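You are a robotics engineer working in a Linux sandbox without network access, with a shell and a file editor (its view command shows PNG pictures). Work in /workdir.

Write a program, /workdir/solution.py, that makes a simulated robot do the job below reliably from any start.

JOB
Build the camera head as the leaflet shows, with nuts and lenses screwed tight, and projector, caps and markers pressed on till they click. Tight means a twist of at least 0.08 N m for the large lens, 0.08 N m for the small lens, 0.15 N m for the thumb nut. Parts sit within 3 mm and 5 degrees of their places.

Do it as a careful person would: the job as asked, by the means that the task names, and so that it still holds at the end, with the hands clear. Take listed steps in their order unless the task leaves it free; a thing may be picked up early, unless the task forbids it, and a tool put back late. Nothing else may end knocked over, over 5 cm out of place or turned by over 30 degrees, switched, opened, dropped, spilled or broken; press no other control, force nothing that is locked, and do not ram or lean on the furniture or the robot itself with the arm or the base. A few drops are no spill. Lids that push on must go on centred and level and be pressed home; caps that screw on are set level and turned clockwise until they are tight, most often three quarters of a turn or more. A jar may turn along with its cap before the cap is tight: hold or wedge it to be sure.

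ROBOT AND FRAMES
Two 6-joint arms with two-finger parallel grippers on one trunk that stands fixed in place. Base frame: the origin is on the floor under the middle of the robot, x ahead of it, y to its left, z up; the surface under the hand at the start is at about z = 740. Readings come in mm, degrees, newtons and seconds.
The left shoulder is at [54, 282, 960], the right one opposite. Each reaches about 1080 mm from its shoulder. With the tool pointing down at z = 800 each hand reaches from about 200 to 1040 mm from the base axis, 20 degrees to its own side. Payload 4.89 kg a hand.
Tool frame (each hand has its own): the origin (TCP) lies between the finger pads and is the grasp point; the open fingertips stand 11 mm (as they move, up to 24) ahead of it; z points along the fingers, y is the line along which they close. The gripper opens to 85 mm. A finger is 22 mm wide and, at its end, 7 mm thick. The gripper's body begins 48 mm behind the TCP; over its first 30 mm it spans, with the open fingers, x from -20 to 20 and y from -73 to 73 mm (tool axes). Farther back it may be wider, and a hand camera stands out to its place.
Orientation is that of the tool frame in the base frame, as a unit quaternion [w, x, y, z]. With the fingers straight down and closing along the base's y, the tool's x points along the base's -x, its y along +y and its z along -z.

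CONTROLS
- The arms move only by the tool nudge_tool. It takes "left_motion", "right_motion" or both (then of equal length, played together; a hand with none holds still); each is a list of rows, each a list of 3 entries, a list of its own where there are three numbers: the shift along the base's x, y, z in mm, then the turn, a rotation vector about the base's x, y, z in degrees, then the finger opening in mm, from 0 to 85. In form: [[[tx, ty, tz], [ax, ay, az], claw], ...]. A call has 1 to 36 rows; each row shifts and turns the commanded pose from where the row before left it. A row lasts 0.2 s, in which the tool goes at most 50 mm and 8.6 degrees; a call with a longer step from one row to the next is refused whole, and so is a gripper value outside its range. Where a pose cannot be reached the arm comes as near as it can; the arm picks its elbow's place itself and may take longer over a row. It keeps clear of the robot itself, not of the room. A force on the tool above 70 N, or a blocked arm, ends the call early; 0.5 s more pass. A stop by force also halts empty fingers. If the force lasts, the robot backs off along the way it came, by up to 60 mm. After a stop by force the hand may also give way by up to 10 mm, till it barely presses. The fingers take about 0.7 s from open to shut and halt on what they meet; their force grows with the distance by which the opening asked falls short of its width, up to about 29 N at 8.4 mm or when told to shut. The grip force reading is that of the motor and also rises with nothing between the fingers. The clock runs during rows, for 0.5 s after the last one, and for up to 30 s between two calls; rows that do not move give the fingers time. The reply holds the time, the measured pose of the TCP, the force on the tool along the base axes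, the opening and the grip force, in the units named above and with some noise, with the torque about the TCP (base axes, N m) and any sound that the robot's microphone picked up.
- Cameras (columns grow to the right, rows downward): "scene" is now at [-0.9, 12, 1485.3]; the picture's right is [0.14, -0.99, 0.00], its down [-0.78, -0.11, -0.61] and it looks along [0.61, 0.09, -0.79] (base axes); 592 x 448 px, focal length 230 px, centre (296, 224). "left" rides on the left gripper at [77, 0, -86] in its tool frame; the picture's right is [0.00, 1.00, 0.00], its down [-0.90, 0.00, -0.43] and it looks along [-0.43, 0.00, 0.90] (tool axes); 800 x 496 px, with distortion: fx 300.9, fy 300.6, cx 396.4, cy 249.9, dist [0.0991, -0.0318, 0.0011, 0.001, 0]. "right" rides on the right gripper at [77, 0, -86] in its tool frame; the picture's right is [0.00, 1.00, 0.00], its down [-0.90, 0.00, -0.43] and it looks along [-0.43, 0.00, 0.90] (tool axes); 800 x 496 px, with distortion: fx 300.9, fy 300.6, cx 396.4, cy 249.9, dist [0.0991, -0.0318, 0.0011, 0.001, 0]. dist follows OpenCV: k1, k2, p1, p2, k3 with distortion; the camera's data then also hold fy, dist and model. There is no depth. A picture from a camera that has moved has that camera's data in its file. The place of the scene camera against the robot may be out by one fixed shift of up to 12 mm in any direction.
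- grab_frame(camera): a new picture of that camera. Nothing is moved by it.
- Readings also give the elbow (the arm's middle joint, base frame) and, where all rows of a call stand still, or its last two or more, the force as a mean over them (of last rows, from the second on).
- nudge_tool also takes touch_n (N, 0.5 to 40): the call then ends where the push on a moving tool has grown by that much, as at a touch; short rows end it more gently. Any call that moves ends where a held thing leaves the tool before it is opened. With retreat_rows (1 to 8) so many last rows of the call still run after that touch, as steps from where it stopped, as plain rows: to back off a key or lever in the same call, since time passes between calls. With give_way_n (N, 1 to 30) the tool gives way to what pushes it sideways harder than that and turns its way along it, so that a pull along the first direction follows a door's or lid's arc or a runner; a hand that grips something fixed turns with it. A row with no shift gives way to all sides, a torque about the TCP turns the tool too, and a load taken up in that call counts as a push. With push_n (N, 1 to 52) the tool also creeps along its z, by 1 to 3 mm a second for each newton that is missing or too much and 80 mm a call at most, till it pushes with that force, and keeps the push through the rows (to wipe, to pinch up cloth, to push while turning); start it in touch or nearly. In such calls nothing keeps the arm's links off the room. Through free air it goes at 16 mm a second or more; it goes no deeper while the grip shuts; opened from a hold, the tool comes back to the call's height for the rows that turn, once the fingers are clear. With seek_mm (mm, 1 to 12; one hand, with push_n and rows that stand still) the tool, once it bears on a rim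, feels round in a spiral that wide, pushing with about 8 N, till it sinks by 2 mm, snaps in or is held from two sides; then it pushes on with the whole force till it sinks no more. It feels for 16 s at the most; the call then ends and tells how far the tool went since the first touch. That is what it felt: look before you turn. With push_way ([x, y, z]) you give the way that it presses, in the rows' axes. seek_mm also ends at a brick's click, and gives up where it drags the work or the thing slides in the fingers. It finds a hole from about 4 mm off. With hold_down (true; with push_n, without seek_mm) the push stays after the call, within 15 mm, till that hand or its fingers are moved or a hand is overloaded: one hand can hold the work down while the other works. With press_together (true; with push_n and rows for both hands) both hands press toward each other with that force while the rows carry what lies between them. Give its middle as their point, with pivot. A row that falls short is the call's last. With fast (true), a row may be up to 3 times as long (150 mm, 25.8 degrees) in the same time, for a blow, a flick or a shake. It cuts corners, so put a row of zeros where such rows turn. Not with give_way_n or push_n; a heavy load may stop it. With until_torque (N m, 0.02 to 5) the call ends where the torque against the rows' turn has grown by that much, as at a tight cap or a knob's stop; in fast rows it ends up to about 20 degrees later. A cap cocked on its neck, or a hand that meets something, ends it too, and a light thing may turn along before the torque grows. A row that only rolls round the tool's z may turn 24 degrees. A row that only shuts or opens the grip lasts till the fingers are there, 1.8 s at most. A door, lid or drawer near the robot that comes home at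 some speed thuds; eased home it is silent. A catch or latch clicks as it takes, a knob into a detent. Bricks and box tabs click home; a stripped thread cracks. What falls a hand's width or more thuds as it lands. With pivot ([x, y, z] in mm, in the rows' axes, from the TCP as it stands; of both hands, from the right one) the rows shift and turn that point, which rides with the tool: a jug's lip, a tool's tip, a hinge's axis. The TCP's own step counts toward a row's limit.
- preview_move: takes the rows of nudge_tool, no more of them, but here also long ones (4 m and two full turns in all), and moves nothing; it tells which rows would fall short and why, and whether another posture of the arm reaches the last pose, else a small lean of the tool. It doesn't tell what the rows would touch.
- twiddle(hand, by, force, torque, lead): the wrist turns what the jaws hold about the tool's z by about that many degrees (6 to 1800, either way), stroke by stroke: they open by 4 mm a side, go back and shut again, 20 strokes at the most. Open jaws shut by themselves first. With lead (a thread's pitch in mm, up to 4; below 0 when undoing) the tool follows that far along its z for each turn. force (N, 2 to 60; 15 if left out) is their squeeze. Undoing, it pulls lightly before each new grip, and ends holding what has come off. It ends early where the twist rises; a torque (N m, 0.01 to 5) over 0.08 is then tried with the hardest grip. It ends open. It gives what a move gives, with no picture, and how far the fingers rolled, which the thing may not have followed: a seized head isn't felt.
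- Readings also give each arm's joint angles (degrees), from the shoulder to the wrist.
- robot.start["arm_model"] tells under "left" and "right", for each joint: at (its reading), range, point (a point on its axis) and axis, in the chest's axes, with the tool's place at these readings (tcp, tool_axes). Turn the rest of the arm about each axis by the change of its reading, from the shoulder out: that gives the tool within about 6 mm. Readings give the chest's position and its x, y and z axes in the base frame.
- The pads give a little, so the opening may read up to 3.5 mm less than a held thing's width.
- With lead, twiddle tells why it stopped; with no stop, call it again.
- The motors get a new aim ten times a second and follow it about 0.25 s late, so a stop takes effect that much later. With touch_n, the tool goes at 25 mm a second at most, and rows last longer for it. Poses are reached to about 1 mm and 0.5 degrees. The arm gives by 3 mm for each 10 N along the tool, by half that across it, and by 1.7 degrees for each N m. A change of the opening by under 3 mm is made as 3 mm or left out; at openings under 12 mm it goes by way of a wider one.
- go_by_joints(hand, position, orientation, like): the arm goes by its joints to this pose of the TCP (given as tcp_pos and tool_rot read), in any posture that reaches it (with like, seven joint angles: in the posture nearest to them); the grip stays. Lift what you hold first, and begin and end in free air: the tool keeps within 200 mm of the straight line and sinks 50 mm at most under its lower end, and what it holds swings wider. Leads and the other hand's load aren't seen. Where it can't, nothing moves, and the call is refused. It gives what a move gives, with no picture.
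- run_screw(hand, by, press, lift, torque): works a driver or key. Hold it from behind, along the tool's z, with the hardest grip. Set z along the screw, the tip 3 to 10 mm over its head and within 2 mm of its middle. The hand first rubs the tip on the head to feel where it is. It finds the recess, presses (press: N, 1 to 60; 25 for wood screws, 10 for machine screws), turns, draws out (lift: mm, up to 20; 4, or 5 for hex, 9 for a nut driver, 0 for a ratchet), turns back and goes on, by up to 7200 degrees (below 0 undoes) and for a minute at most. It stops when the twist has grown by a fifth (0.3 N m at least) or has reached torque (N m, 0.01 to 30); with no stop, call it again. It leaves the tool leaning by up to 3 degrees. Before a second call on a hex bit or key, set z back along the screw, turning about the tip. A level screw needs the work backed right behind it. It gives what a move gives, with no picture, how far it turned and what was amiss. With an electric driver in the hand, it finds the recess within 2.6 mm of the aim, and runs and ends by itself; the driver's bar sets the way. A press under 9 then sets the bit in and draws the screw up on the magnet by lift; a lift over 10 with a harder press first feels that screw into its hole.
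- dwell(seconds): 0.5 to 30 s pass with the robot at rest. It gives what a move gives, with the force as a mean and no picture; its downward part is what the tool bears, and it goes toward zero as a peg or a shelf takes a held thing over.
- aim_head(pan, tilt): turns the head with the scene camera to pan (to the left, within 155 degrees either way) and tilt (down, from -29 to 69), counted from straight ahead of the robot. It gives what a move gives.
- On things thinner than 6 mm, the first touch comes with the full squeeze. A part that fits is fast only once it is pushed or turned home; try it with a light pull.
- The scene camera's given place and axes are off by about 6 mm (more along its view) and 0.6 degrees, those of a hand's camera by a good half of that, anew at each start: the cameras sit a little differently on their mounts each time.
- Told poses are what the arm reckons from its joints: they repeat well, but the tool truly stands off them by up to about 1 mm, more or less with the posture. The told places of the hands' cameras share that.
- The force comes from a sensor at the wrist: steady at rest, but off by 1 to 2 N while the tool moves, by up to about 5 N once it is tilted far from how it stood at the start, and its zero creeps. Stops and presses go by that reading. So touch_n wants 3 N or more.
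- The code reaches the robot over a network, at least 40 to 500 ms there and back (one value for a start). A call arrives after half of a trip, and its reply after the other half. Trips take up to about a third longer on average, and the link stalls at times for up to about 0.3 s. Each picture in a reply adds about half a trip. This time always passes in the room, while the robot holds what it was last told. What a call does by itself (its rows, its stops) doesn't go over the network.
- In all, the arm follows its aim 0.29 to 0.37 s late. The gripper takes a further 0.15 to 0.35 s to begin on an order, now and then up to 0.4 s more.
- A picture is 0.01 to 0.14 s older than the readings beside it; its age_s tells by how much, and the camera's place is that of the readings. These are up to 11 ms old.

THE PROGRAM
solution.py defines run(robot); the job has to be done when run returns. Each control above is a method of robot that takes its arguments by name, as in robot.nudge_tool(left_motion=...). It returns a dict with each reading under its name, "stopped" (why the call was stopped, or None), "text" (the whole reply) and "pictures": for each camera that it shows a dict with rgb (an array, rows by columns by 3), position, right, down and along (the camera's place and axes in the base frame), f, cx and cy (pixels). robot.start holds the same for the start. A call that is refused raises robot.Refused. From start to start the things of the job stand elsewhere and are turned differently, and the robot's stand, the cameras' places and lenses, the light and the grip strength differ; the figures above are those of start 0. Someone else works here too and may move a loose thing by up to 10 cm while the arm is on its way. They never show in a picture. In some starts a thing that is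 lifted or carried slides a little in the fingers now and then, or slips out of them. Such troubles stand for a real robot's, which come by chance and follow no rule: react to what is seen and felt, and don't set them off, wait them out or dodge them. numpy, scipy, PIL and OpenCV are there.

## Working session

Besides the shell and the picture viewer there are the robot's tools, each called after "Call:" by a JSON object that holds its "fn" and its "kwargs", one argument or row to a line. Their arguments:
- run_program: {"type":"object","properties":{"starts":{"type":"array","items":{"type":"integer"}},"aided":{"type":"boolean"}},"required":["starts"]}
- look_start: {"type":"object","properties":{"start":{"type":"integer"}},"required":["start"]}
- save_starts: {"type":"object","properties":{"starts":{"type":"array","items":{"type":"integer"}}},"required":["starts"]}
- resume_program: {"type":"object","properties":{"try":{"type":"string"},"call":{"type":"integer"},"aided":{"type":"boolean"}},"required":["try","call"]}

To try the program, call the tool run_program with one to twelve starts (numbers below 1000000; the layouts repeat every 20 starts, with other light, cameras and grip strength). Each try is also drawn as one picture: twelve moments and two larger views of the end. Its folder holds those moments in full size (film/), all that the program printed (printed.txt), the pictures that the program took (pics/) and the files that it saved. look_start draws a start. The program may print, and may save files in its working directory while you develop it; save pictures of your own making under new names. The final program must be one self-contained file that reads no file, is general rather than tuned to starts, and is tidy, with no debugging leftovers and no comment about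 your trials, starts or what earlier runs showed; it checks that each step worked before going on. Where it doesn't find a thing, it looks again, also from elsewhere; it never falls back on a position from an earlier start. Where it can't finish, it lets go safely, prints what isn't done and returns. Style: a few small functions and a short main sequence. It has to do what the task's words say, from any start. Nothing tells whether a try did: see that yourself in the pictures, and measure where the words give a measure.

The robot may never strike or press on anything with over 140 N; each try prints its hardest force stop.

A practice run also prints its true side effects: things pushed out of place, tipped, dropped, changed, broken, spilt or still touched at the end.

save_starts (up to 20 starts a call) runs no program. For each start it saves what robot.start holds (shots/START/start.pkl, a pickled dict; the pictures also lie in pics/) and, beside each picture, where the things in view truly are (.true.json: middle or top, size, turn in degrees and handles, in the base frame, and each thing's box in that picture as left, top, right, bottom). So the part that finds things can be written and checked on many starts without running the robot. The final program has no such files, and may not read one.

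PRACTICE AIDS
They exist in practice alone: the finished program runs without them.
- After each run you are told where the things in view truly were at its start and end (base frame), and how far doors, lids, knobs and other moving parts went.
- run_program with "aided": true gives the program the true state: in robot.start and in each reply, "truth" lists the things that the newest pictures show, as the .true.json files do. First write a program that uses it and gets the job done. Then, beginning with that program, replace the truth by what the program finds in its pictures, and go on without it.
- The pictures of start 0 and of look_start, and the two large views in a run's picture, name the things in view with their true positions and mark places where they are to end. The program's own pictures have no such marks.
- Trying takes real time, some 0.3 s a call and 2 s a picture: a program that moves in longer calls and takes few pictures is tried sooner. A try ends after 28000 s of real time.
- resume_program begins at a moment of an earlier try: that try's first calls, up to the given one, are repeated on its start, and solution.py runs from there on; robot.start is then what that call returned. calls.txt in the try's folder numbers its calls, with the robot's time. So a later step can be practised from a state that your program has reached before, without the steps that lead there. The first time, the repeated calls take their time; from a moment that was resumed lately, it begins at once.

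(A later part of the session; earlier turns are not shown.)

View /workdir/view/scenes.png

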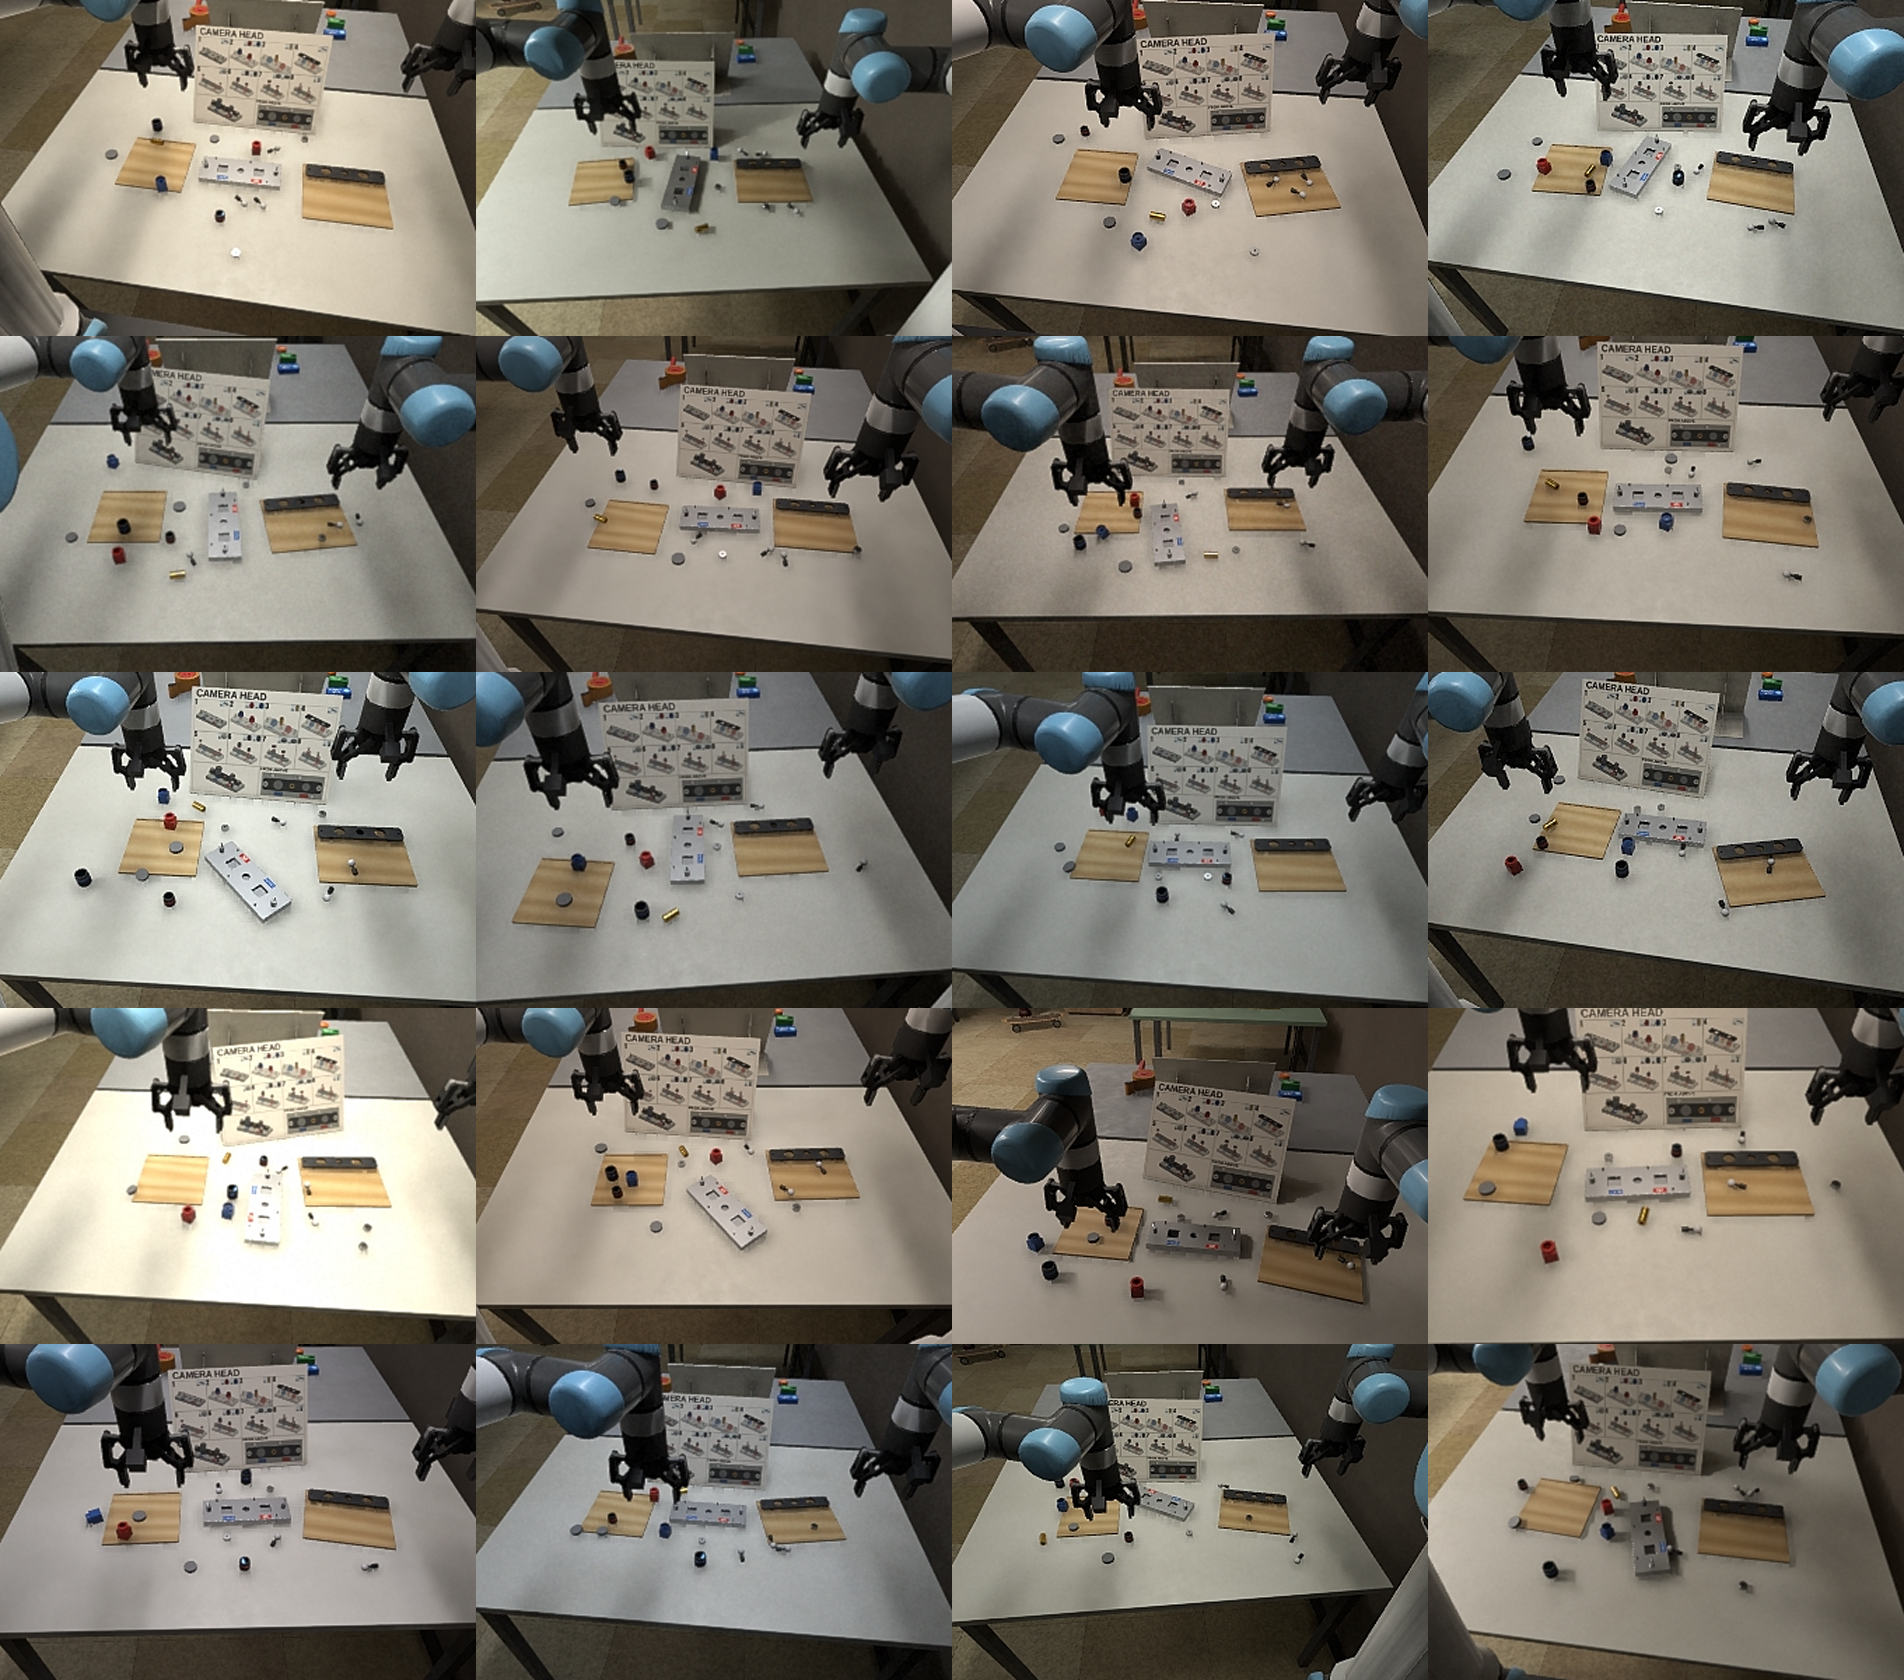

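```bash
cd /workdir; grep -v "parts board" layouts.txt | sed -n '120,400p' | sed 's/\.0//g; s/  */ /g' | awk '{ $1=$1; print }' | sed -E 's/\[[0-9]+, [0-9]+, [0-9]+\] yaw/yaw/' 
```

```text
tracking marker [881, -247, 748] yaw -72 tilt 85 [737, 760]
--- 8
blue camera [868, 267, 760] yaw 88 tilt 0 [740, 781]
camera head frame [573, 9, 767] yaw 40 tilt 0 [740, 795]
clamp plate [742, -295, 761] yaw -90 tilt 0 [757, 765]
dot projector [837, 157, 750] yaw -34 tilt 90 [740, 760]
large lens [547, 409, 760] yaw 167 tilt 0 [740, 780]
large lens cap [668, 198, 753] yaw 149 tilt 0 [748, 759]
red camera [752, 226, 768] yaw 83 tilt 0 [748, 789]
small lens [498, 187, 756] yaw 112 tilt 0 [740, 772]
small lens cap [573, 269, 751] yaw -153 tilt 21 [738, 764]
thumb nut [753, 74, 747] yaw -161 tilt 0 [740, 754]
thumb nut [826, -205, 747] yaw -88 tilt 0 [740, 754]
tracking marker [541, -192, 748] yaw -33 tilt 85 [737, 760]
tracking marker [623, -261, 756] yaw -170 tilt 85 [745, 768]
tracking marker [790, -78, 748] yaw 57 tilt 85 [737, 760]
--- 9
blue camera [636, 288, 768] yaw 82 tilt 0 [748, 789]
camera head frame [684, 3, 767] yaw -3 tilt 0 [740, 795]
clamp plate [742, -245, 761] yaw -90 tilt 0 [757, 765]
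dot projector [471, 50, 750] yaw -143 tilt 90 [740, 760]
large lens [482, 118, 760] yaw 32 tilt 0 [740, 780]
large lens cap [531, 310, 753] yaw -124 tilt 0 [748, 759]
red camera [640, 113, 760] yaw 36 tilt 0 [740, 781]
small lens [720, 162, 756] yaw -169 tilt 0 [740, 772]
small lens cap [775, 374, 745] yaw 168 tilt 0 [740, 751]
thumb nut [517, -119, 747] yaw -81 tilt 0 [740, 754]
thumb nut [683, -78, 747] yaw 99 tilt 0 [740, 754]
tracking marker [592, -456, 748] yaw 47 tilt 85 [736, 760]
tracking marker [776, -86, 748] yaw 58 tilt 85 [737, 760]
tracking marker [845, -216, 748] yaw 75 tilt 85 [737, 760]
--- 10
blue camera [847, 250, 760] yaw -116 tilt 0 [740, 781]
camera head frame [688, 47, 767] yaw -88 tilt 0 [740, 795]
clamp plate [740, -259, 761] yaw -86 tilt 0 [757, 765]
dot projector [724, 233, 758] yaw 70 tilt 90 [748, 768]
large lens [528, 111, 760] yaw -111 tilt 0 [740, 780]
large lens cap [616, 394, 751] yaw -139 tilt 17 [738, 764]
red camera [867, 349, 760] yaw 5 tilt 0 [740, 781]
small lens [597, -62, 756] yaw -148 tilt 0 [740, 772]
small lens cap [697, 451, 745] yaw 43 tilt 0 [740, 751]
thumb nut [599, 131, 747] yaw -46 tilt 0 [740, 754]
thumb nut [607, -9, 747] yaw 117 tilt 0 [740, 754]
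tracking marker [509, -63, 748] yaw -134 tilt 85 [737, 760]
tracking marker [764, 93, 748] yaw 179 tilt 85 [737, 760]
tracking marker [788, -98, 748] yaw 72 tilt 85 [737, 760]
--- 11
blue camera [698, 215, 760] yaw 84 tilt 0 [740, 781]
camera head frame [783, 133, 767] yaw -91 tilt 0 [740, 795]
clamp plate [741, -134, 761] yaw -73 tilt 0 [757, 765]
dot projector [747, 453, 758] yaw 176 tilt 90 [748, 768]
large lens [614, 212, 760] yaw -157 tilt 0 [740, 780]
large lens cap [969, 507, 745] yaw 153 tilt 0 [740, 751]
red camera [584, 492, 760] yaw -34 tilt 0 [740, 781]
small lens [669, 446, 764] yaw 17 tilt 0 [748, 780]
small lens cap [778, 515, 745] yaw -84 tilt 0 [740, 751]
thumb nut [863, 223, 747] yaw -116 tilt 0 [740, 754]
thumb nut [881, 154, 747] yaw 138 tilt 0 [740, 754]
tracking marker [543, -51, 748] yaw 110 tilt 85 [736, 760]
tracking marker [689, -161, 756] yaw 171 tilt 85 [745, 768]
tracking marker [715, 69, 749] yaw 4 tilt 87 [738, 760]
--- 12
blue camera [600, 60, 760] yaw 75 tilt 0 [740, 781]
camera head frame [627, -40, 767] yaw 176 tilt 0 [740, 795]
clamp plate [810, -265, 761] yaw -87 tilt 0 [757, 765]
dot projector [822, 79, 750] yaw 72 tilt 90 [740, 760]
large lens [669, 52, 760] yaw -4 tilt 0 [740, 780]
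large lens cap [912, 229, 745] yaw -20 tilt 0 [740, 751]
red camera [581, 164, 760] yaw -25 tilt 0 [740, 781]
small lens [808, -36, 756] yaw -11 tilt 0 [740, 772]
small lens cap [669, 343, 751] yaw -66 tilt 21 [738, 764]
thumb nut [514, -287, 747] yaw -77 tilt 0 [740, 754]
thumb nut [573, -309, 747] yaw 108 tilt 0 [740, 754]
tracking marker [593, -170, 748] yaw 20 tilt 85 [737, 760]
tracking marker [700, -163, 756] yaw -173 tilt 85 [745, 768]
tracking marker [782, -91, 748] yaw 36 tilt 85 [733, 764]
--- 13
blue camera [658, 227, 768] yaw 96 tilt 0 [748, 789]
camera head frame [558, -35, 767] yaw 37 tilt 0 [740, 795]
clamp plate [763, -291, 761] yaw -88 tilt 0 [757, 765]
dot projector [788, 86, 750] yaw 117 tilt 90 [740, 760]
large lens [677, 288, 768] yaw -13 tilt 0 [748, 788]
large lens cap [809, 351, 745] yaw -116 tilt 0 [740, 751]
red camera [756, -15, 760] yaw 36 tilt 0 [740, 781]
small lens [610, 262, 764] yaw 78 tilt 0 [748, 780]
small lens cap [507, 146, 745] yaw -167 tilt 0 [740, 751]
thumb nut [566, -230, 747] yaw 59 tilt 0 [740, 754]
thumb nut [733, 90, 747] yaw 27 tilt 0 [740, 754]
tracking marker [624, -212, 756] yaw 48 tilt 85 [745, 768]
tracking marker [709, -325, 756] yaw -160 tilt 85 [745, 768]
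tracking marker [797, -119, 748] yaw 26 tilt 85 [737, 760]
--- 14
blue camera [699, 482, 760] yaw -111 tilt 0 [740, 781]
camera head frame [770, 80, 767] yaw -90 tilt 0 [740, 795]
clamp plate [794, -227, 761] yaw -99 tilt 0 [757, 765]
dot projector [922, 179, 750] yaw -180 tilt 90 [740, 760]
large lens [611, 409, 760] yaw 116 tilt 0 [740, 780]
large lens cap [925, 446, 745] yaw 16 tilt 0 [740, 751]
red camera [587, 192, 760] yaw 103 tilt 0 [740, 781]
small lens [798, 311, 764] yaw 89 tilt 0 [748, 780]
small lens cap [738, 342, 753] yaw 62 tilt 0 [748, 759]
thumb nut [848, 123, 747] yaw -63 tilt 0 [740, 754]
thumb nut [890, -120, 747] yaw -129 tilt 0 [740, 754]
tracking marker [633, -5, 748] yaw 7 tilt 85 [737, 760]
tracking marker [725, -301, 756] yaw 42 tilt 85 [745, 768]
tracking marker [879, 19, 748] yaw -58 tilt 85 [737, 760]
--- 15
blue camera [871, 340, 754] yaw 0 tilt 90 [740, 769]
camera head frame [672, 31, 767] yaw -87 tilt 0 [740, 795]
clamp plate [742, -245, 761] yaw -90 tilt 0 [757, 765]
dot projector [576, 16, 750] yaw -101 tilt 90 [740, 760]
large lens [794, 372, 768] yaw 169 tilt 0 [748, 788]
large lens cap [657, 377, 753] yaw -126 tilt 0 [748, 759]
red camera [479, 206, 760] yaw -162 tilt 0 [740, 781]
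small lens [775, -64, 756] yaw -178 tilt 0 [740, 772]
small lens cap [574, 114, 745] yaw 90 tilt 0 [740, 751]
thumb nut [665, -435, 747] yaw 106 tilt 0 [740, 754]
thumb nut [762, 104, 747] yaw 3 tilt 0 [740, 754]
tracking marker [541, -87, 748] yaw 88 tilt 85 [737, 760]
tracking marker [661, -199, 756] yaw -109 tilt 85 [745, 768]
tracking marker [832, -237, 748] yaw -16 tilt 85 [737, 760]
--- 16
blue camera [793, 348, 754] yaw 116 tilt 90 [740, 769]
camera head frame [809, -71, 767] yaw -88 tilt 0 [740, 795]
clamp plate [847, -366, 761] yaw -101 tilt 0 [757, 765]
dot projector [1098, 235, 750] yaw -71 tilt 90 [740, 760]
large lens [952, -78, 760] yaw -58 tilt 0 [740, 780]
large lens cap [795, 225, 753] yaw 137 tilt 0 [748, 759]
red camera [725, 253, 768] yaw -112 tilt 0 [748, 789]
small lens [616, -57, 756] yaw -136 tilt 0 [740, 772]
small lens cap [618, 77, 745] yaw -43 tilt 0 [740, 751]
thumb nut [714, -15, 747] yaw 156 tilt 0 [740, 754]
tracking marker [608, -366, 748] yaw -169 tilt 85 [736, 761]
tracking marker [702, -143, 748] yaw 151 tilt 85 [737, 760]
tracking marker [915, 6, 748] yaw -5 tilt 85 [737, 760]
--- 17
blue camera [747, 200, 760] yaw 77 tilt 0 [740, 781]
camera head frame [844, 77, 767] yaw -90 tilt 0 [740, 795]
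clamp plate [915, -201, 761] yaw -80 tilt 0 [757, 765]
dot projector [952, 180, 750] yaw -70 tilt 90 [740, 760]
large lens [642, 83, 760] yaw 83 tilt 0 [740, 780]
large lens cap [734, 472, 750] yaw -107 tilt 14 [738, 762]
red camera [904, 263, 768] yaw -89 tilt 0 [748, 789]
small lens [779, 371, 764] yaw -86 tilt 0 [748, 780]
small lens cap [734, 391, 753] yaw -175 tilt 0 [748, 759]
thumb nut [725, 86, 747] yaw -174 tilt 0 [740, 754]
thumb nut [810, -253, 755] yaw -19 tilt 0 [748, 762]
tracking marker [681, -32, 748] yaw -171 tilt 85 [737, 760]
tracking marker [715, -153, 748] yaw 82 tilt 85 [737, 760]
tracking marker [738, -120, 752] yaw 152 tilt 103 [736, 768]
--- 18
blue camera [863, 331, 768] yaw 173 tilt 0 [748, 789]
camera head frame [865, -9, 767] yaw 59 tilt 0 [740, 795]
clamp plate [859, -356, 761] yaw -104 tilt 0 [757, 765]
dot projector [720, 373, 750] yaw 103 tilt 90 [740, 760]
large lens [1003, 368, 760] yaw -49 tilt 0 [740, 780]
large lens cap [626, 160, 745] yaw 160 tilt 0 [740, 751]
red camera [989, 309, 760] yaw -104 tilt 0 [740, 781]
small lens [698, 97, 756] yaw 35 tilt 0 [740, 772]
small lens cap [764, 282, 753] yaw -37 tilt 0 [748, 759]
thumb nut [708, -100, 747] yaw -97 tilt 0 [740, 754]
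thumb nut [753, -311, 755] yaw -27 tilt 0 [748, 762]
tracking marker [570, -426, 748] yaw -123 tilt 85 [734, 763]
tracking marker [660, -439, 748] yaw -145 tilt 85 [735, 762]
tracking marker [947, -258, 748] yaw -106 tilt 85 [737, 760]
--- 19
blue camera [559, 223, 760] yaw 55 tilt 0 [740, 781]
camera head frame [564, 112, 767] yaw 15 tilt 0 [740, 795]
clamp plate [692, -145, 761] yaw -90 tilt 0 [757, 765]
dot projector [714, 233, 750] yaw -57 tilt 90 [740, 760]
large lens [419, 336, 760] yaw 76 tilt 0 [740, 780]
large lens cap [562, 490, 752] yaw -167 tilt 21 [738, 766]
red camera [646, 243, 760] yaw 121 tilt 0 [740, 781]
small lens [702, 521, 756] yaw 61 tilt 0 [740, 772]
small lens cap [757, 375, 750] yaw 104 tilt 17 [739, 761]
thumb nut [444, -143, 747] yaw 161 tilt 0 [740, 754]
thumb nut [755, 133, 747] yaw -75 tilt 0 [740, 754]
tracking marker [526, 35, 748] yaw -16 tilt 85 [735, 762]
tracking marker [774, -180, 748] yaw -46 tilt 85 [737, 760]
tracking marker [777, -137, 748] yaw -138 tilt 85 [737, 760]
```

```bash
mkdir -p /workdir/dev && cd /workdir && cat > dev/base.py <<'EOF'
import numpy as np, cv2, pickle
from scipy.spatial.transform import Rotation as Rot

DOWN = np.array([[-1., 0, 0], [0, 1, 0], [0, 0, -1]])
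def rz(a): return Rot.from_euler('z', a, degrees=True).as_matrix()
def ry(a): return Rot.from_euler('y', a, degrees=True).as_matrix()
def rx(a): return Rot.from_euler('x', a, degrees=True).as_matrix()
def q2R(q): return Rot.from_quat([q[1], q[2], q[3], q[0]]).as_matrix()
def R2q(R):
    q = Rot.from_matrix(R).as_quat(); return [float(q[3]), float(q[0]), float(q[1]), float(q[2])]

class Bot:
    def __init__(s, robot):
        s.r = robot; s.last = robot.start; s.n = 0
        s.w = {h: float(min(85, s.last[h + '_width'])) for h in ('left', 'right')}
    def pose(s, h): return np.array(s.last[h + '_tcp_pos'], float), q2R(s.last[h + '_tool_rot'])
    def rows(s, h, p, R, w, step=45, astep=8):
        p0, R0 = s.pose(h)
        d = np.array(p, float) - p0
        rv = Rot.from_matrix(R @ R0.T).as_rotvec(degrees=True)
        n = int(max(1, np.ceil(np.linalg.norm(d) / step), np.ceil(np.linalg.norm(rv) / astep)))
        return [[(d / n).tolist(), (rv / n).tolist(), float(w)] for _ in range(n)]
    def move(s, h, p, R=None, w=None, step=45, astep=8, **kw):
        if R is None: R = s.pose(h)[1]
        if w is not None: s.w[h] = w
        rows = s.rows(h, p, R, s.w[h], step, astep)
        for i in range(0, len(rows), 36):
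            s.last = s.r.nudge_tool(**{h + '_motion': rows[i:i + 36]}, **kw)
            if s.last['stopped']: print('STOP', s.last['stopped']); break
        return s.last
    def shot(s, cam, name=None):
        r = s.r.grab_frame(camera=cam)
        pic = r['pictures'][cam]
        if name: pickle.dump((pic, r.get('truth')), open(name + '.pkl', 'wb'))
        return pic
EOF
cat > dev/e1.py <<'EOF'
def run(robot):
    b = Bot(robot)
    print(robot.start.get('truth'))
    b.move('right', [600, -450, 1050], DOWN)
    R = ry(-45) @ DOWN
    r = b.move('left', [700, 60, 1000], R)
    print(r['text']); print(r.keys())
    b.shot('left', 'l0')
    R = ry(-50) @ DOWN
    k = 1
    for z, x in ((1030, 800), (950, 780), (880, 760)):
        for y in (170, 60, -50):
            r = b.move('left', [x, y, z], R)
            print(r['left_tcp_pos'], r['left_joint angles'])
            b.shot('left', f'l{k}'); k += 1
EOF
cat dev/base.py dev/e1.py > solution.py
python3 - <<'EOF'
import json,numpy as np
c=json.load(open('/workdir/shots/0/pics/000_scene.json'))
def ray(u,v): return np.array(c['along'])+np.array(c['right'])*(u-c['cx'])/c['f']+np.array(c['down'])*(v-c['cy'])/c['f']
p=np.array(c['position'])
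for u,v in((269,178),(355,185)):
    d=ray(u,v);print(p+d*(740-p[2])/d[2])
for u,v in((268,107),(368,115)):
    d=ray(u,v)
    for x in (880,920,960):print(p+d*(x-p[0])/d[0])
EOF
```

```text
[837.15750295 263.12409021 740.        ]
[ 845.29493181 -150.90383207  740.        ]
[ 880.          245.9225652  1061.60684069]
[ 920.          256.54454568 1042.36773708]
[ 960.          267.16652616 1023.12863347]
[ 880.         -136.13911292 1057.11498298]
[ 920.         -142.86582937 1037.67191262]
[ 960.         -149.59254582 1018.22884225]
```

Call:
{"fn": "run_program", "kwargs": {
  "starts": [0],
  "aided": true
}}

```text
start 0: the program ran to its end; ended at 19 s after 21 calls; force stops 0; side effects: none; picture: runs/003_start0/film.png
truly, at the start (base frame, mm): camera head frame middle [624.0, 75.0, 767.0], turned -89.0 degrees; blue camera middle [534.0, 290.0, 768.0], turned 25.0 degrees; red camera middle [725.0, 39.0, 760.0], turned 8.0 degrees; clamp plate middle [658.0, -230.0, 761.0], turned -90.0 degrees; large lens middle [782.0, 378.0, 760.0], turned 97.0 degrees; large lens cap middle [643.0, 489.0, 745.0], turned 121.0 degrees; small lens middle [459.0, 108.0, 756.0], turned 133.0 degrees; small lens cap middle [761.0, 181.0, 745.0], turned -139.0 degrees; dot projector middle [708.0, 357.0, 758.0], turned -170.0 degrees; thumb nut middle [801.0, -114.0, 747.0], turned 70.0 degrees; thumb nut middle [362.0, 52.0, 747.0], turned -23.0 degrees; tracking marker middle [523.0, 59.0, 748.0], turned 53.0 degrees; tracking marker middle [740.0, -17.0, 748.0], turned 120.0 degrees; tracking marker middle [524.0, 6.0, 748.0], turned 47.0 degrees; parts board middle [630.0, 335.0, 746.0], turned -90.0 degrees; parts board middle [596.0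, -231.0, 748.0], turned -90.0 degrees
truly, at the end (base frame, mm): camera head frame middle [624.0, 75.0, 767.0], turned -89.0 degrees; red camera middle [725.0, 39.0, 760.0], turned 8.0 degrees; clamp plate middle [658.0, -230.0, 761.0], turned -90.0 degrees; small lens middle [459.0, 108.0, 756.0], turned 133.0 degrees; thumb nut middle [801.0, -114.0, 747.0], turned 70.0 degrees; thumb nut middle [362.0, 52.0, 747.0], turned -23.0 degrees; tracking marker middle [523.0, 59.0, 748.0], turned 53.0 degrees; tracking marker middle [740.0, -17.0, 748.0], turned 120.0 degrees; tracking marker middle [524.0, 6.0, 748.0], turned 47.0 degrees; leaflet middle [932.0, 60.0, 873.0], turned -90.0 degrees; parts board middle [596.0, -231.0, 748.0], turned -90.0 degrees
9.0, 748.0], 'size': [19.0, 19.0, 45.0], 'yaw': 53.0, 'tilt': 85, 'foot_top_z': [737.0, 760.0]}, {'name': 'tracking marker', 'centre': [740.0, -17.0, 748.0], 'size': [19.0, 19.0, 45.0], 'yaw': 120.0, 'tilt': 85, 'foot_top_z': [737.0, 760.0]}, {'name': 'tracking marker', 'centre': [524.0, 6.0, 748.0], 'size': [19.0, 19.0, 45.0], 'yaw': 47.0, 'tilt': 85, 'foot_top_z': [737.0, 760.0]}, {'name': 'parts board', 'centre': [630.0, 335.0, 746.0], 'size': [200.0, 200.0, 12.0], 'yaw': -90.0, 'tilt': 0, 'foot_top_z': [740.0, 752.0]}, {'name': 'parts board', 'centre': [596.0, -231.0, 748.0], 'size': [240.0, 200.0, 17.0], 'yaw': -90.0, 'tilt': 0, 'foot_top_z': [740.0, 757.0]}]
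time_s: 3.4
left_tcp_pos: [699.1, 60.6, 1000.7]
left_tool_rot: [0.382, -0.002, 0.924, 0.001]
left_ft_force: [0.9, 0.8, -0.6]
left_ft_torque: [-0.1, 0.02, -0.08]
left_width: 85.0
left_grip_force: 0.0
left_joint angles: [24.4, 26.3, 0.0, 100.7, 169.2, 107.1, 17.9]
left_elbow: [228.8, 336.2, 1341.1]
right_tcp_pos: [599.6, -450.3, 1050.1]
right_tool_rot: [0.001, 0.001, 1.0, 0.0]
right_ft_force: [-0.5, -0.2, 0.5]
right_ft_torque: [0.04, -0.05, 0.01]
right_width: 85.0
right_grip_force: 0.1
right_joint angles: [-17.5, 5.7, 0.0, 97.7, 103.5, 90.0, -17.5]
right_elbow: [101.9, -426.2, 1383.1]
left joints allow a turn about the tool's z of: [190.0, -150.0]
chest position: [-0.4, 0.1, 960.1]
chest axes: [[1.0, -0.0001, 0.0002], [0.0001, 1.0, 0.0], [-0.0002, 0.0, 1.0]]
head pan, tilt: [8.1, 52.1]
dict_keys(['stopped', 'text', 'time_s', 'left_tcp_pos', 'left_tool_rot', 'left_ft_force', 'left_ft_torque', 'left_width', 'left_grip_force', 'left_joint angles', 'left_elbow', 'right_tcp_pos', 'right_tool_rot', 'right_ft_force', 'right_ft_torque', 'right_width', 'right_grip_force', 'right_joint angles', 'right_elbow', "left joints allow a turn about the tool's z of", 'chest position', 'chest axes', 'head pan, tilt', 'truth', 'pictures'])
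[801.2, 170.7, 1029.0] [11.5, 29.0, 0.0, 95.5, 173.9, 98.7, 7.2]
[799.6, 59.2, 1030.5] [21.4, 34.7, 0.0, 85.5, 168.2, 106.3, 13.9]
[799.5, -49.4, 1029.5] [29.7, 42.5, 0.0, 71.7, 160.1, 112.5, 20.6]
[779.6, 170.2, 949.9] [11.7, 33.9, 0.0, 102.3, 185.6, 98.5, 7.4]
[780.9, 59.3, 950.7] [22.0, 39.2, 0.0, 91.6, 178.2, 106.8, 14.8]
[779.1, -49.5, 949.7] [30.5, 46.0, 0.0, 78.6, 170.6, 112.9, 20.4]
[760.5, 170.4, 880.5] [12.3, 40.0, 0.0, 106.2, 195.6, 99.2, 8.1]
[759.5, 59.3, 879.7] [22.7, 44.3, 0.0, 96.2, 188.1, 107.3, 15.3]
[760.4, -49.9, 879.7] [31.3, 50.3, 0.0, 82.6, 178.4, 113.4, 21.4]
```

```bash
cd /workdir; ls -R runs/003_start0 | head -60; cat runs/003_start0/calls.txt | head -30
```

```text
runs/003_start0:
calls.txt
film
film.png
l0.pkl
l1.pkl
l2.pkl
l3.pkl
l4.pkl
l5.pkl
l6.pkl
l7.pkl
l8.pkl
l9.pkl
pics
printed.txt
solution.py

runs/003_start0/film:
00_0s.png
01_0s.png
02_5s.png
03_5s.png
04_5s.png
05_10s.png
06_10s.png
07_15s.png
08_15s.png
09_15s.png
10_19s.png
11_19s.png

runs/003_start0/pics:
000_left.json
000_left.png
000_right.json
000_right.png
000_scene.json
000_scene.png
003_left.json
003_left.png
006_left.json
006_left.png
008_left.json
008_left.png
010_left.json
010_left.png
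012_left.json
012_left.png
015_left.json
015_left.png
017_left.json
017_left.png
020_left.json
020_left.png
022_left.json
022_left.png
024_left.json
024_left.png
1 1.5 s nudge_tool
2 3.4 s nudge_tool
3 3.5 s grab_frame
4 5.1 s nudge_tool
5 5.2 s grab_frame
6 6.6 s nudge_tool
7 6.7 s grab_frame
8 8.1 s nudge_tool
9 8.2 s grab_frame
10 10.1 s nudge_tool
11 10.2 s grab_frame
12 11.6 s nudge_tool
13 11.7 s grab_frame
14 13.0 s nudge_tool
15 13.1 s grab_frame
16 15.2 s nudge_tool
17 15.4 s grab_frame
18 16.8 s nudge_tool
19 16.9 s grab_frame
20 18.4 s nudge_tool
21 18.5 s grab_frame
```

View /workdir/runs/003_start0/film.png

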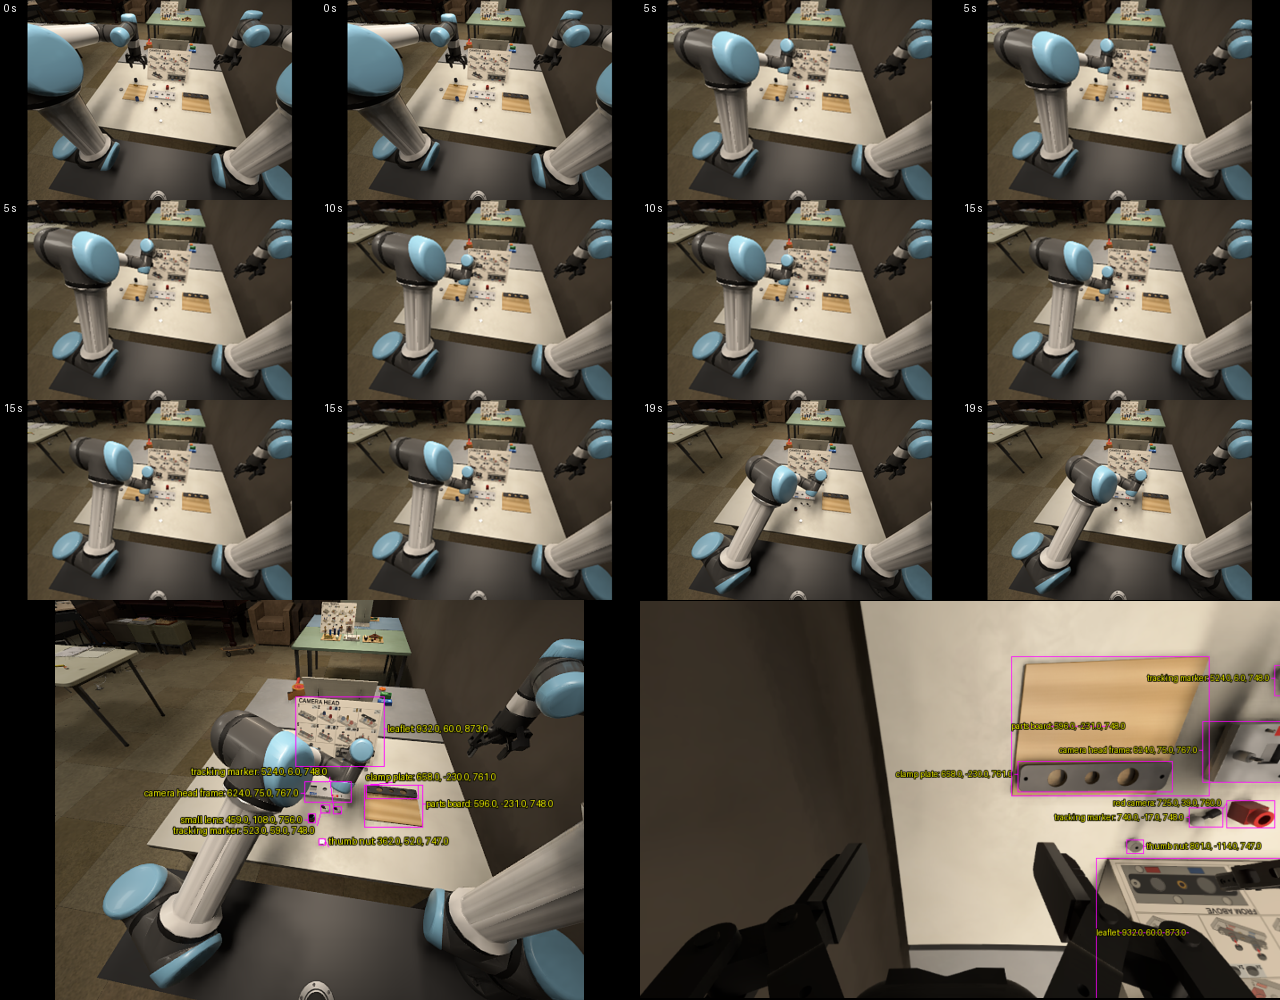

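```bash
cd /workdir; python3 -c "
import pickle,cv2,numpy as np
ims=[cv2.rotate(pickle.load(open(f'runs/003_start0/l{k}.pkl','rb'))[0]['rgb'][:,:,::-1],cv2.ROTATE_180) for k in range(10)]
cv2.imwrite('view/a.png',np.vstack([np.hstack(ims[i*2:i*2+2]) for i in range(5)]))
"
```

```text
(no output)
```

View /workdir/view/a.png

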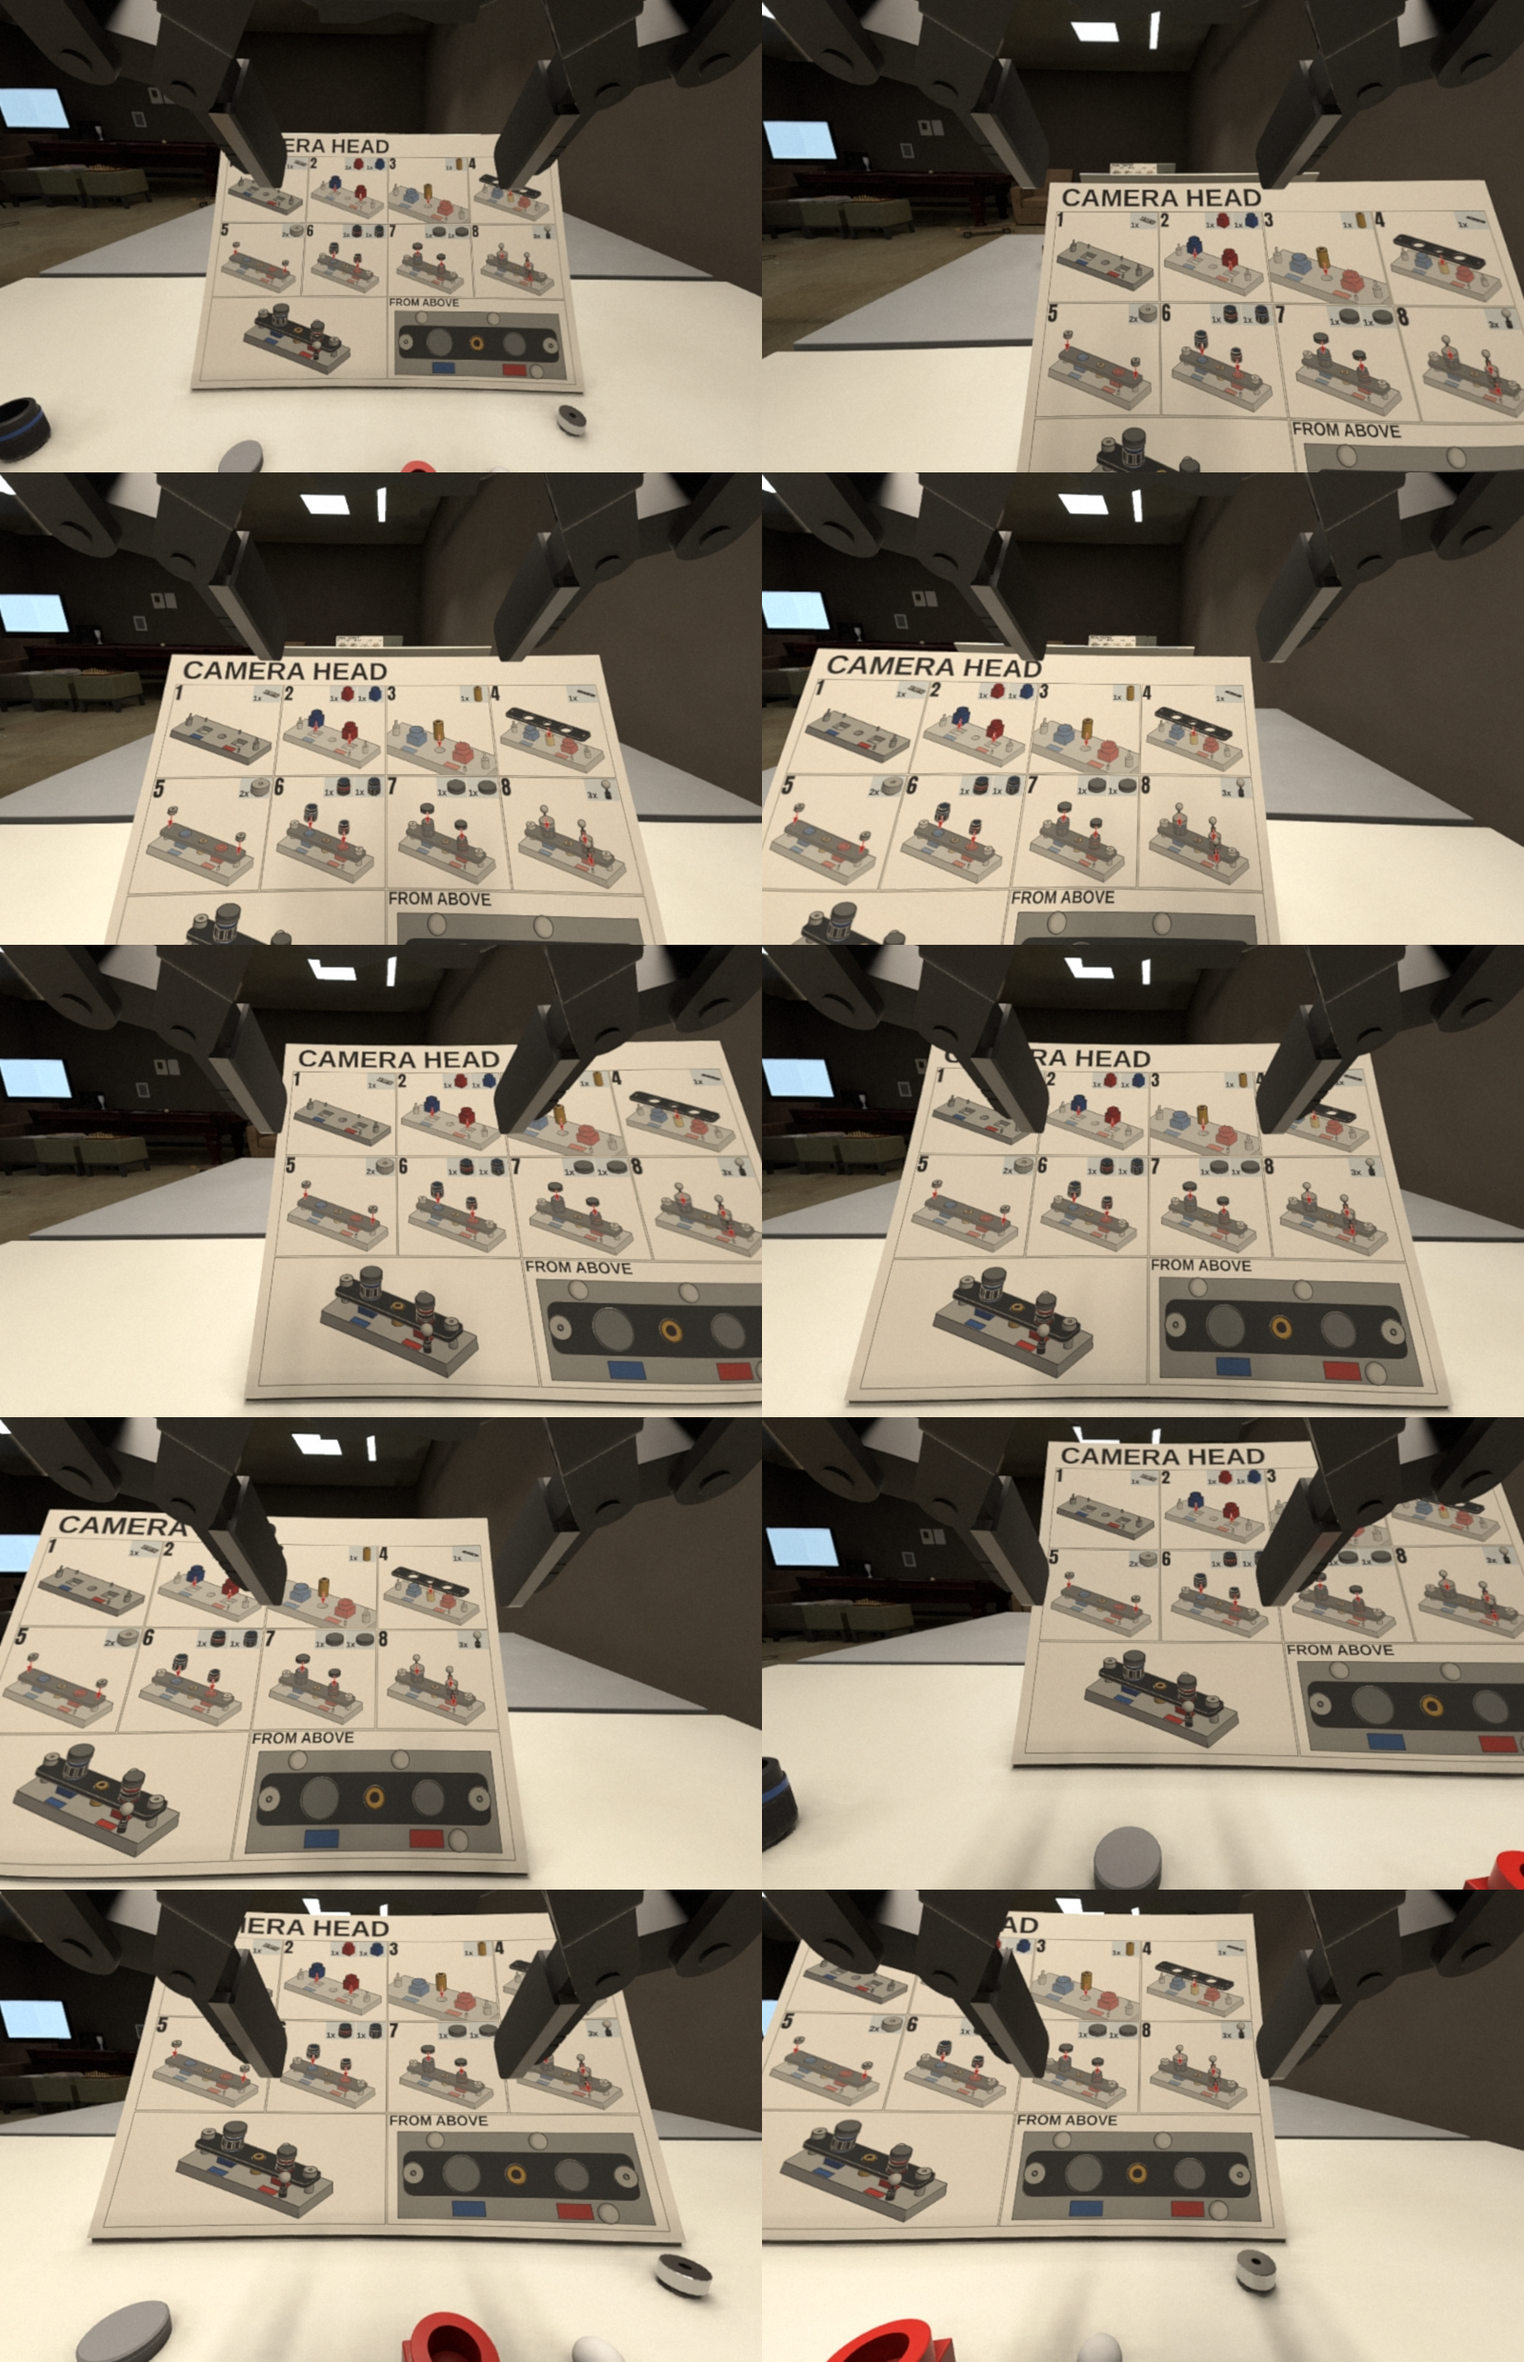

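```bash
cd /workdir; cat > dev/e2.py <<'EOF'
CAM = np.array([77., 0, -86])
AL = np.array([-0.43, 0, 0.903])
def look(b, h, target, dist, R, name, up=0.25):
    d = AL + up * np.array([0.903, 0, 0.43]); d /= np.linalg.norm(d)
    p = np.array(target, float) - R @ (d * dist + CAM)
    b.move(h, p, R)
    b.shot(h, name)
def run(robot):
    b = Bot(robot)
    b.move('right', [600, -450, 1050], DOWN)
    R = ry(-50) @ DOWN
    b.move('left', [700, 60, 1000], R)
    for k, (x, y, z) in enumerate([(862, 110, 985), (862, 10, 985), (862, -80, 985), (835, 210, 925), (835, 110, 925), (835, 10, 925), (835, -80, 925), (810, 160, 850), (810, -40, 850)]):
        b.move('left', [x, y, z], R); b.shot('left', f'l{k}')
    b.move('left', [700, 100, 950], DOWN)
    T = dict(blue=[534, 290, 768], large=[782, 378, 760], proj=[708, 357, 758], lcap=[643, 489, 745], small=[459, 108, 756],
             red=[725, 39, 760], mark=[523, 32, 748], nut=[362, 52, 747])
    for n, t in T.items():
        p = b.pose('left')[0]
        for k, (yaw, tilt) in enumerate([(0, 25), (0, -20), (90, -20)]):
            if n in ('large', 'red') and k == 0: tilt = 10
            R = rz(yaw) @ ry(tilt) @ DOWN
            d = AL + 0.35 * np.array([0.903, 0, 0.43]); d /= np.linalg.norm(d)
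            dist = 110
            while True:
                q = np.array(t, float) - R @ (d * dist + CAM)
                if q[2] > 812: break
                dist += 5
            p = b.pose('left')[0]
            b.move('left', [q[0], q[1], 880], R)
            b.move('left', q, R); b.shot('left', f'{n}{k}')
            b.move('left', q + [0, 0, 60], R)
    k = 0
    for y in (145, 75, 5):
        for yaw, tilt, dx in ((0, 25, 50), (0, 0, 40), (0, -25, 10)):
            b.move('left', [624 + dx, y, 830], rz(yaw) @ ry(tilt) @ DOWN); b.shot('left', f'frame{k}'); k += 1
    b.move('left', [600, 300, 1000], DOWN)
    for k, (p, yaw, tilt) in enumerate([([700, -230, 850], 0, 20), ([670, -230, 810], 0, -30), ([660, -290, 810], 90, -30)]):
        b.move('right', p, rz(yaw) @ ry(tilt) @ DOWN); b.shot('right', f'plate{k}')
EOF
cat dev/base.py dev/e2.py > solution.py
```

```text
(no output)
```

Call:
{"fn": "run_program", "kwargs": {
  "starts": [0]
}}

```text
start 0: the program ran to its end; ended at 176 s after 142 calls; force stops 0; side effects: none; picture: runs/004_start0/film.png
truly, at the start (base frame, mm): camera head frame middle [624.0, 75.0, 767.0], turned -89.0 degrees; blue camera middle [534.0, 290.0, 768.0], turned 25.0 degrees; red camera middle [725.0, 39.0, 760.0], turned 8.0 degrees; clamp plate middle [658.0, -230.0, 761.0], turned -90.0 degrees; large lens middle [782.0, 378.0, 760.0], turned 97.0 degrees; large lens cap middle [643.0, 489.0, 745.0], turned 121.0 degrees; small lens middle [459.0, 108.0, 756.0], turned 133.0 degrees; small lens cap middle [761.0, 181.0, 745.0], turned -139.0 degrees; dot projector middle [708.0, 357.0, 758.0], turned -170.0 degrees; thumb nut middle [801.0, -114.0, 747.0], turned 70.0 degrees; thumb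 nut middle [362.0, 52.0, 747.0], turned -23.0 degrees; tracking marker middle [523.0, 59.0, 748.0], turned 53.0 degrees; tracking marker middle [740.0, -17.0, 748.0], turned 120.0 degrees; tracking marker middle [524.0, 6.0, 748.0], turned 47.0 degrees; parts board middle [630.0, 335.0, 746.0], turned -90.0 degrees; parts board middle [596.0, -231.0, 748.0], turned -90.0 degrees
truly, at the end (base frame, mm): camera head frame middle [624.0, 75.0, 767.0], turned -89.0 degrees; blue camera middle [534.0, 290.0, 768.0], turned 25.0 degrees; red camera middle [725.0, 39.0, 760.0], turned 8.0 degrees; clamp plate middle [658.0, -230.0, 761.0], turned -90.0 degrees; large lens middle [782.0, 378.0, 760.0], turned 97.0 degrees; large lens cap middle [643.0, 489.0, 745.0], turned 121.0 degrees; small lens middle [459.0, 108.0, 756.0], turned 133.0 degrees; small lens cap middle [761.0, 181.0, 745.0], turned -139.0 degrees; dot projector middle [708.0, 357.0, 758.0], turned -170.0 degrees; thumb nut middle [362.0, 52.0, 747.0], turned -23.0 degrees; tracking marker middle [523.0, 59.0, 748.0], turned 53.0 degrees; tracking marker middle [740.0, -17.0, 748.0], turned 120.0 degrees; tracking marker middle [524.0, 6.0, 748.0], turned 47.0 degrees; parts board middle [596.0, -231.0, 748.0], turned -90.0 degrees; parts board middle [630.0, 335.0, 746.0], turned -90.0 degrees; leaflet middle [932.0, 60.0, 873.0], turned -90.0 degrees
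```

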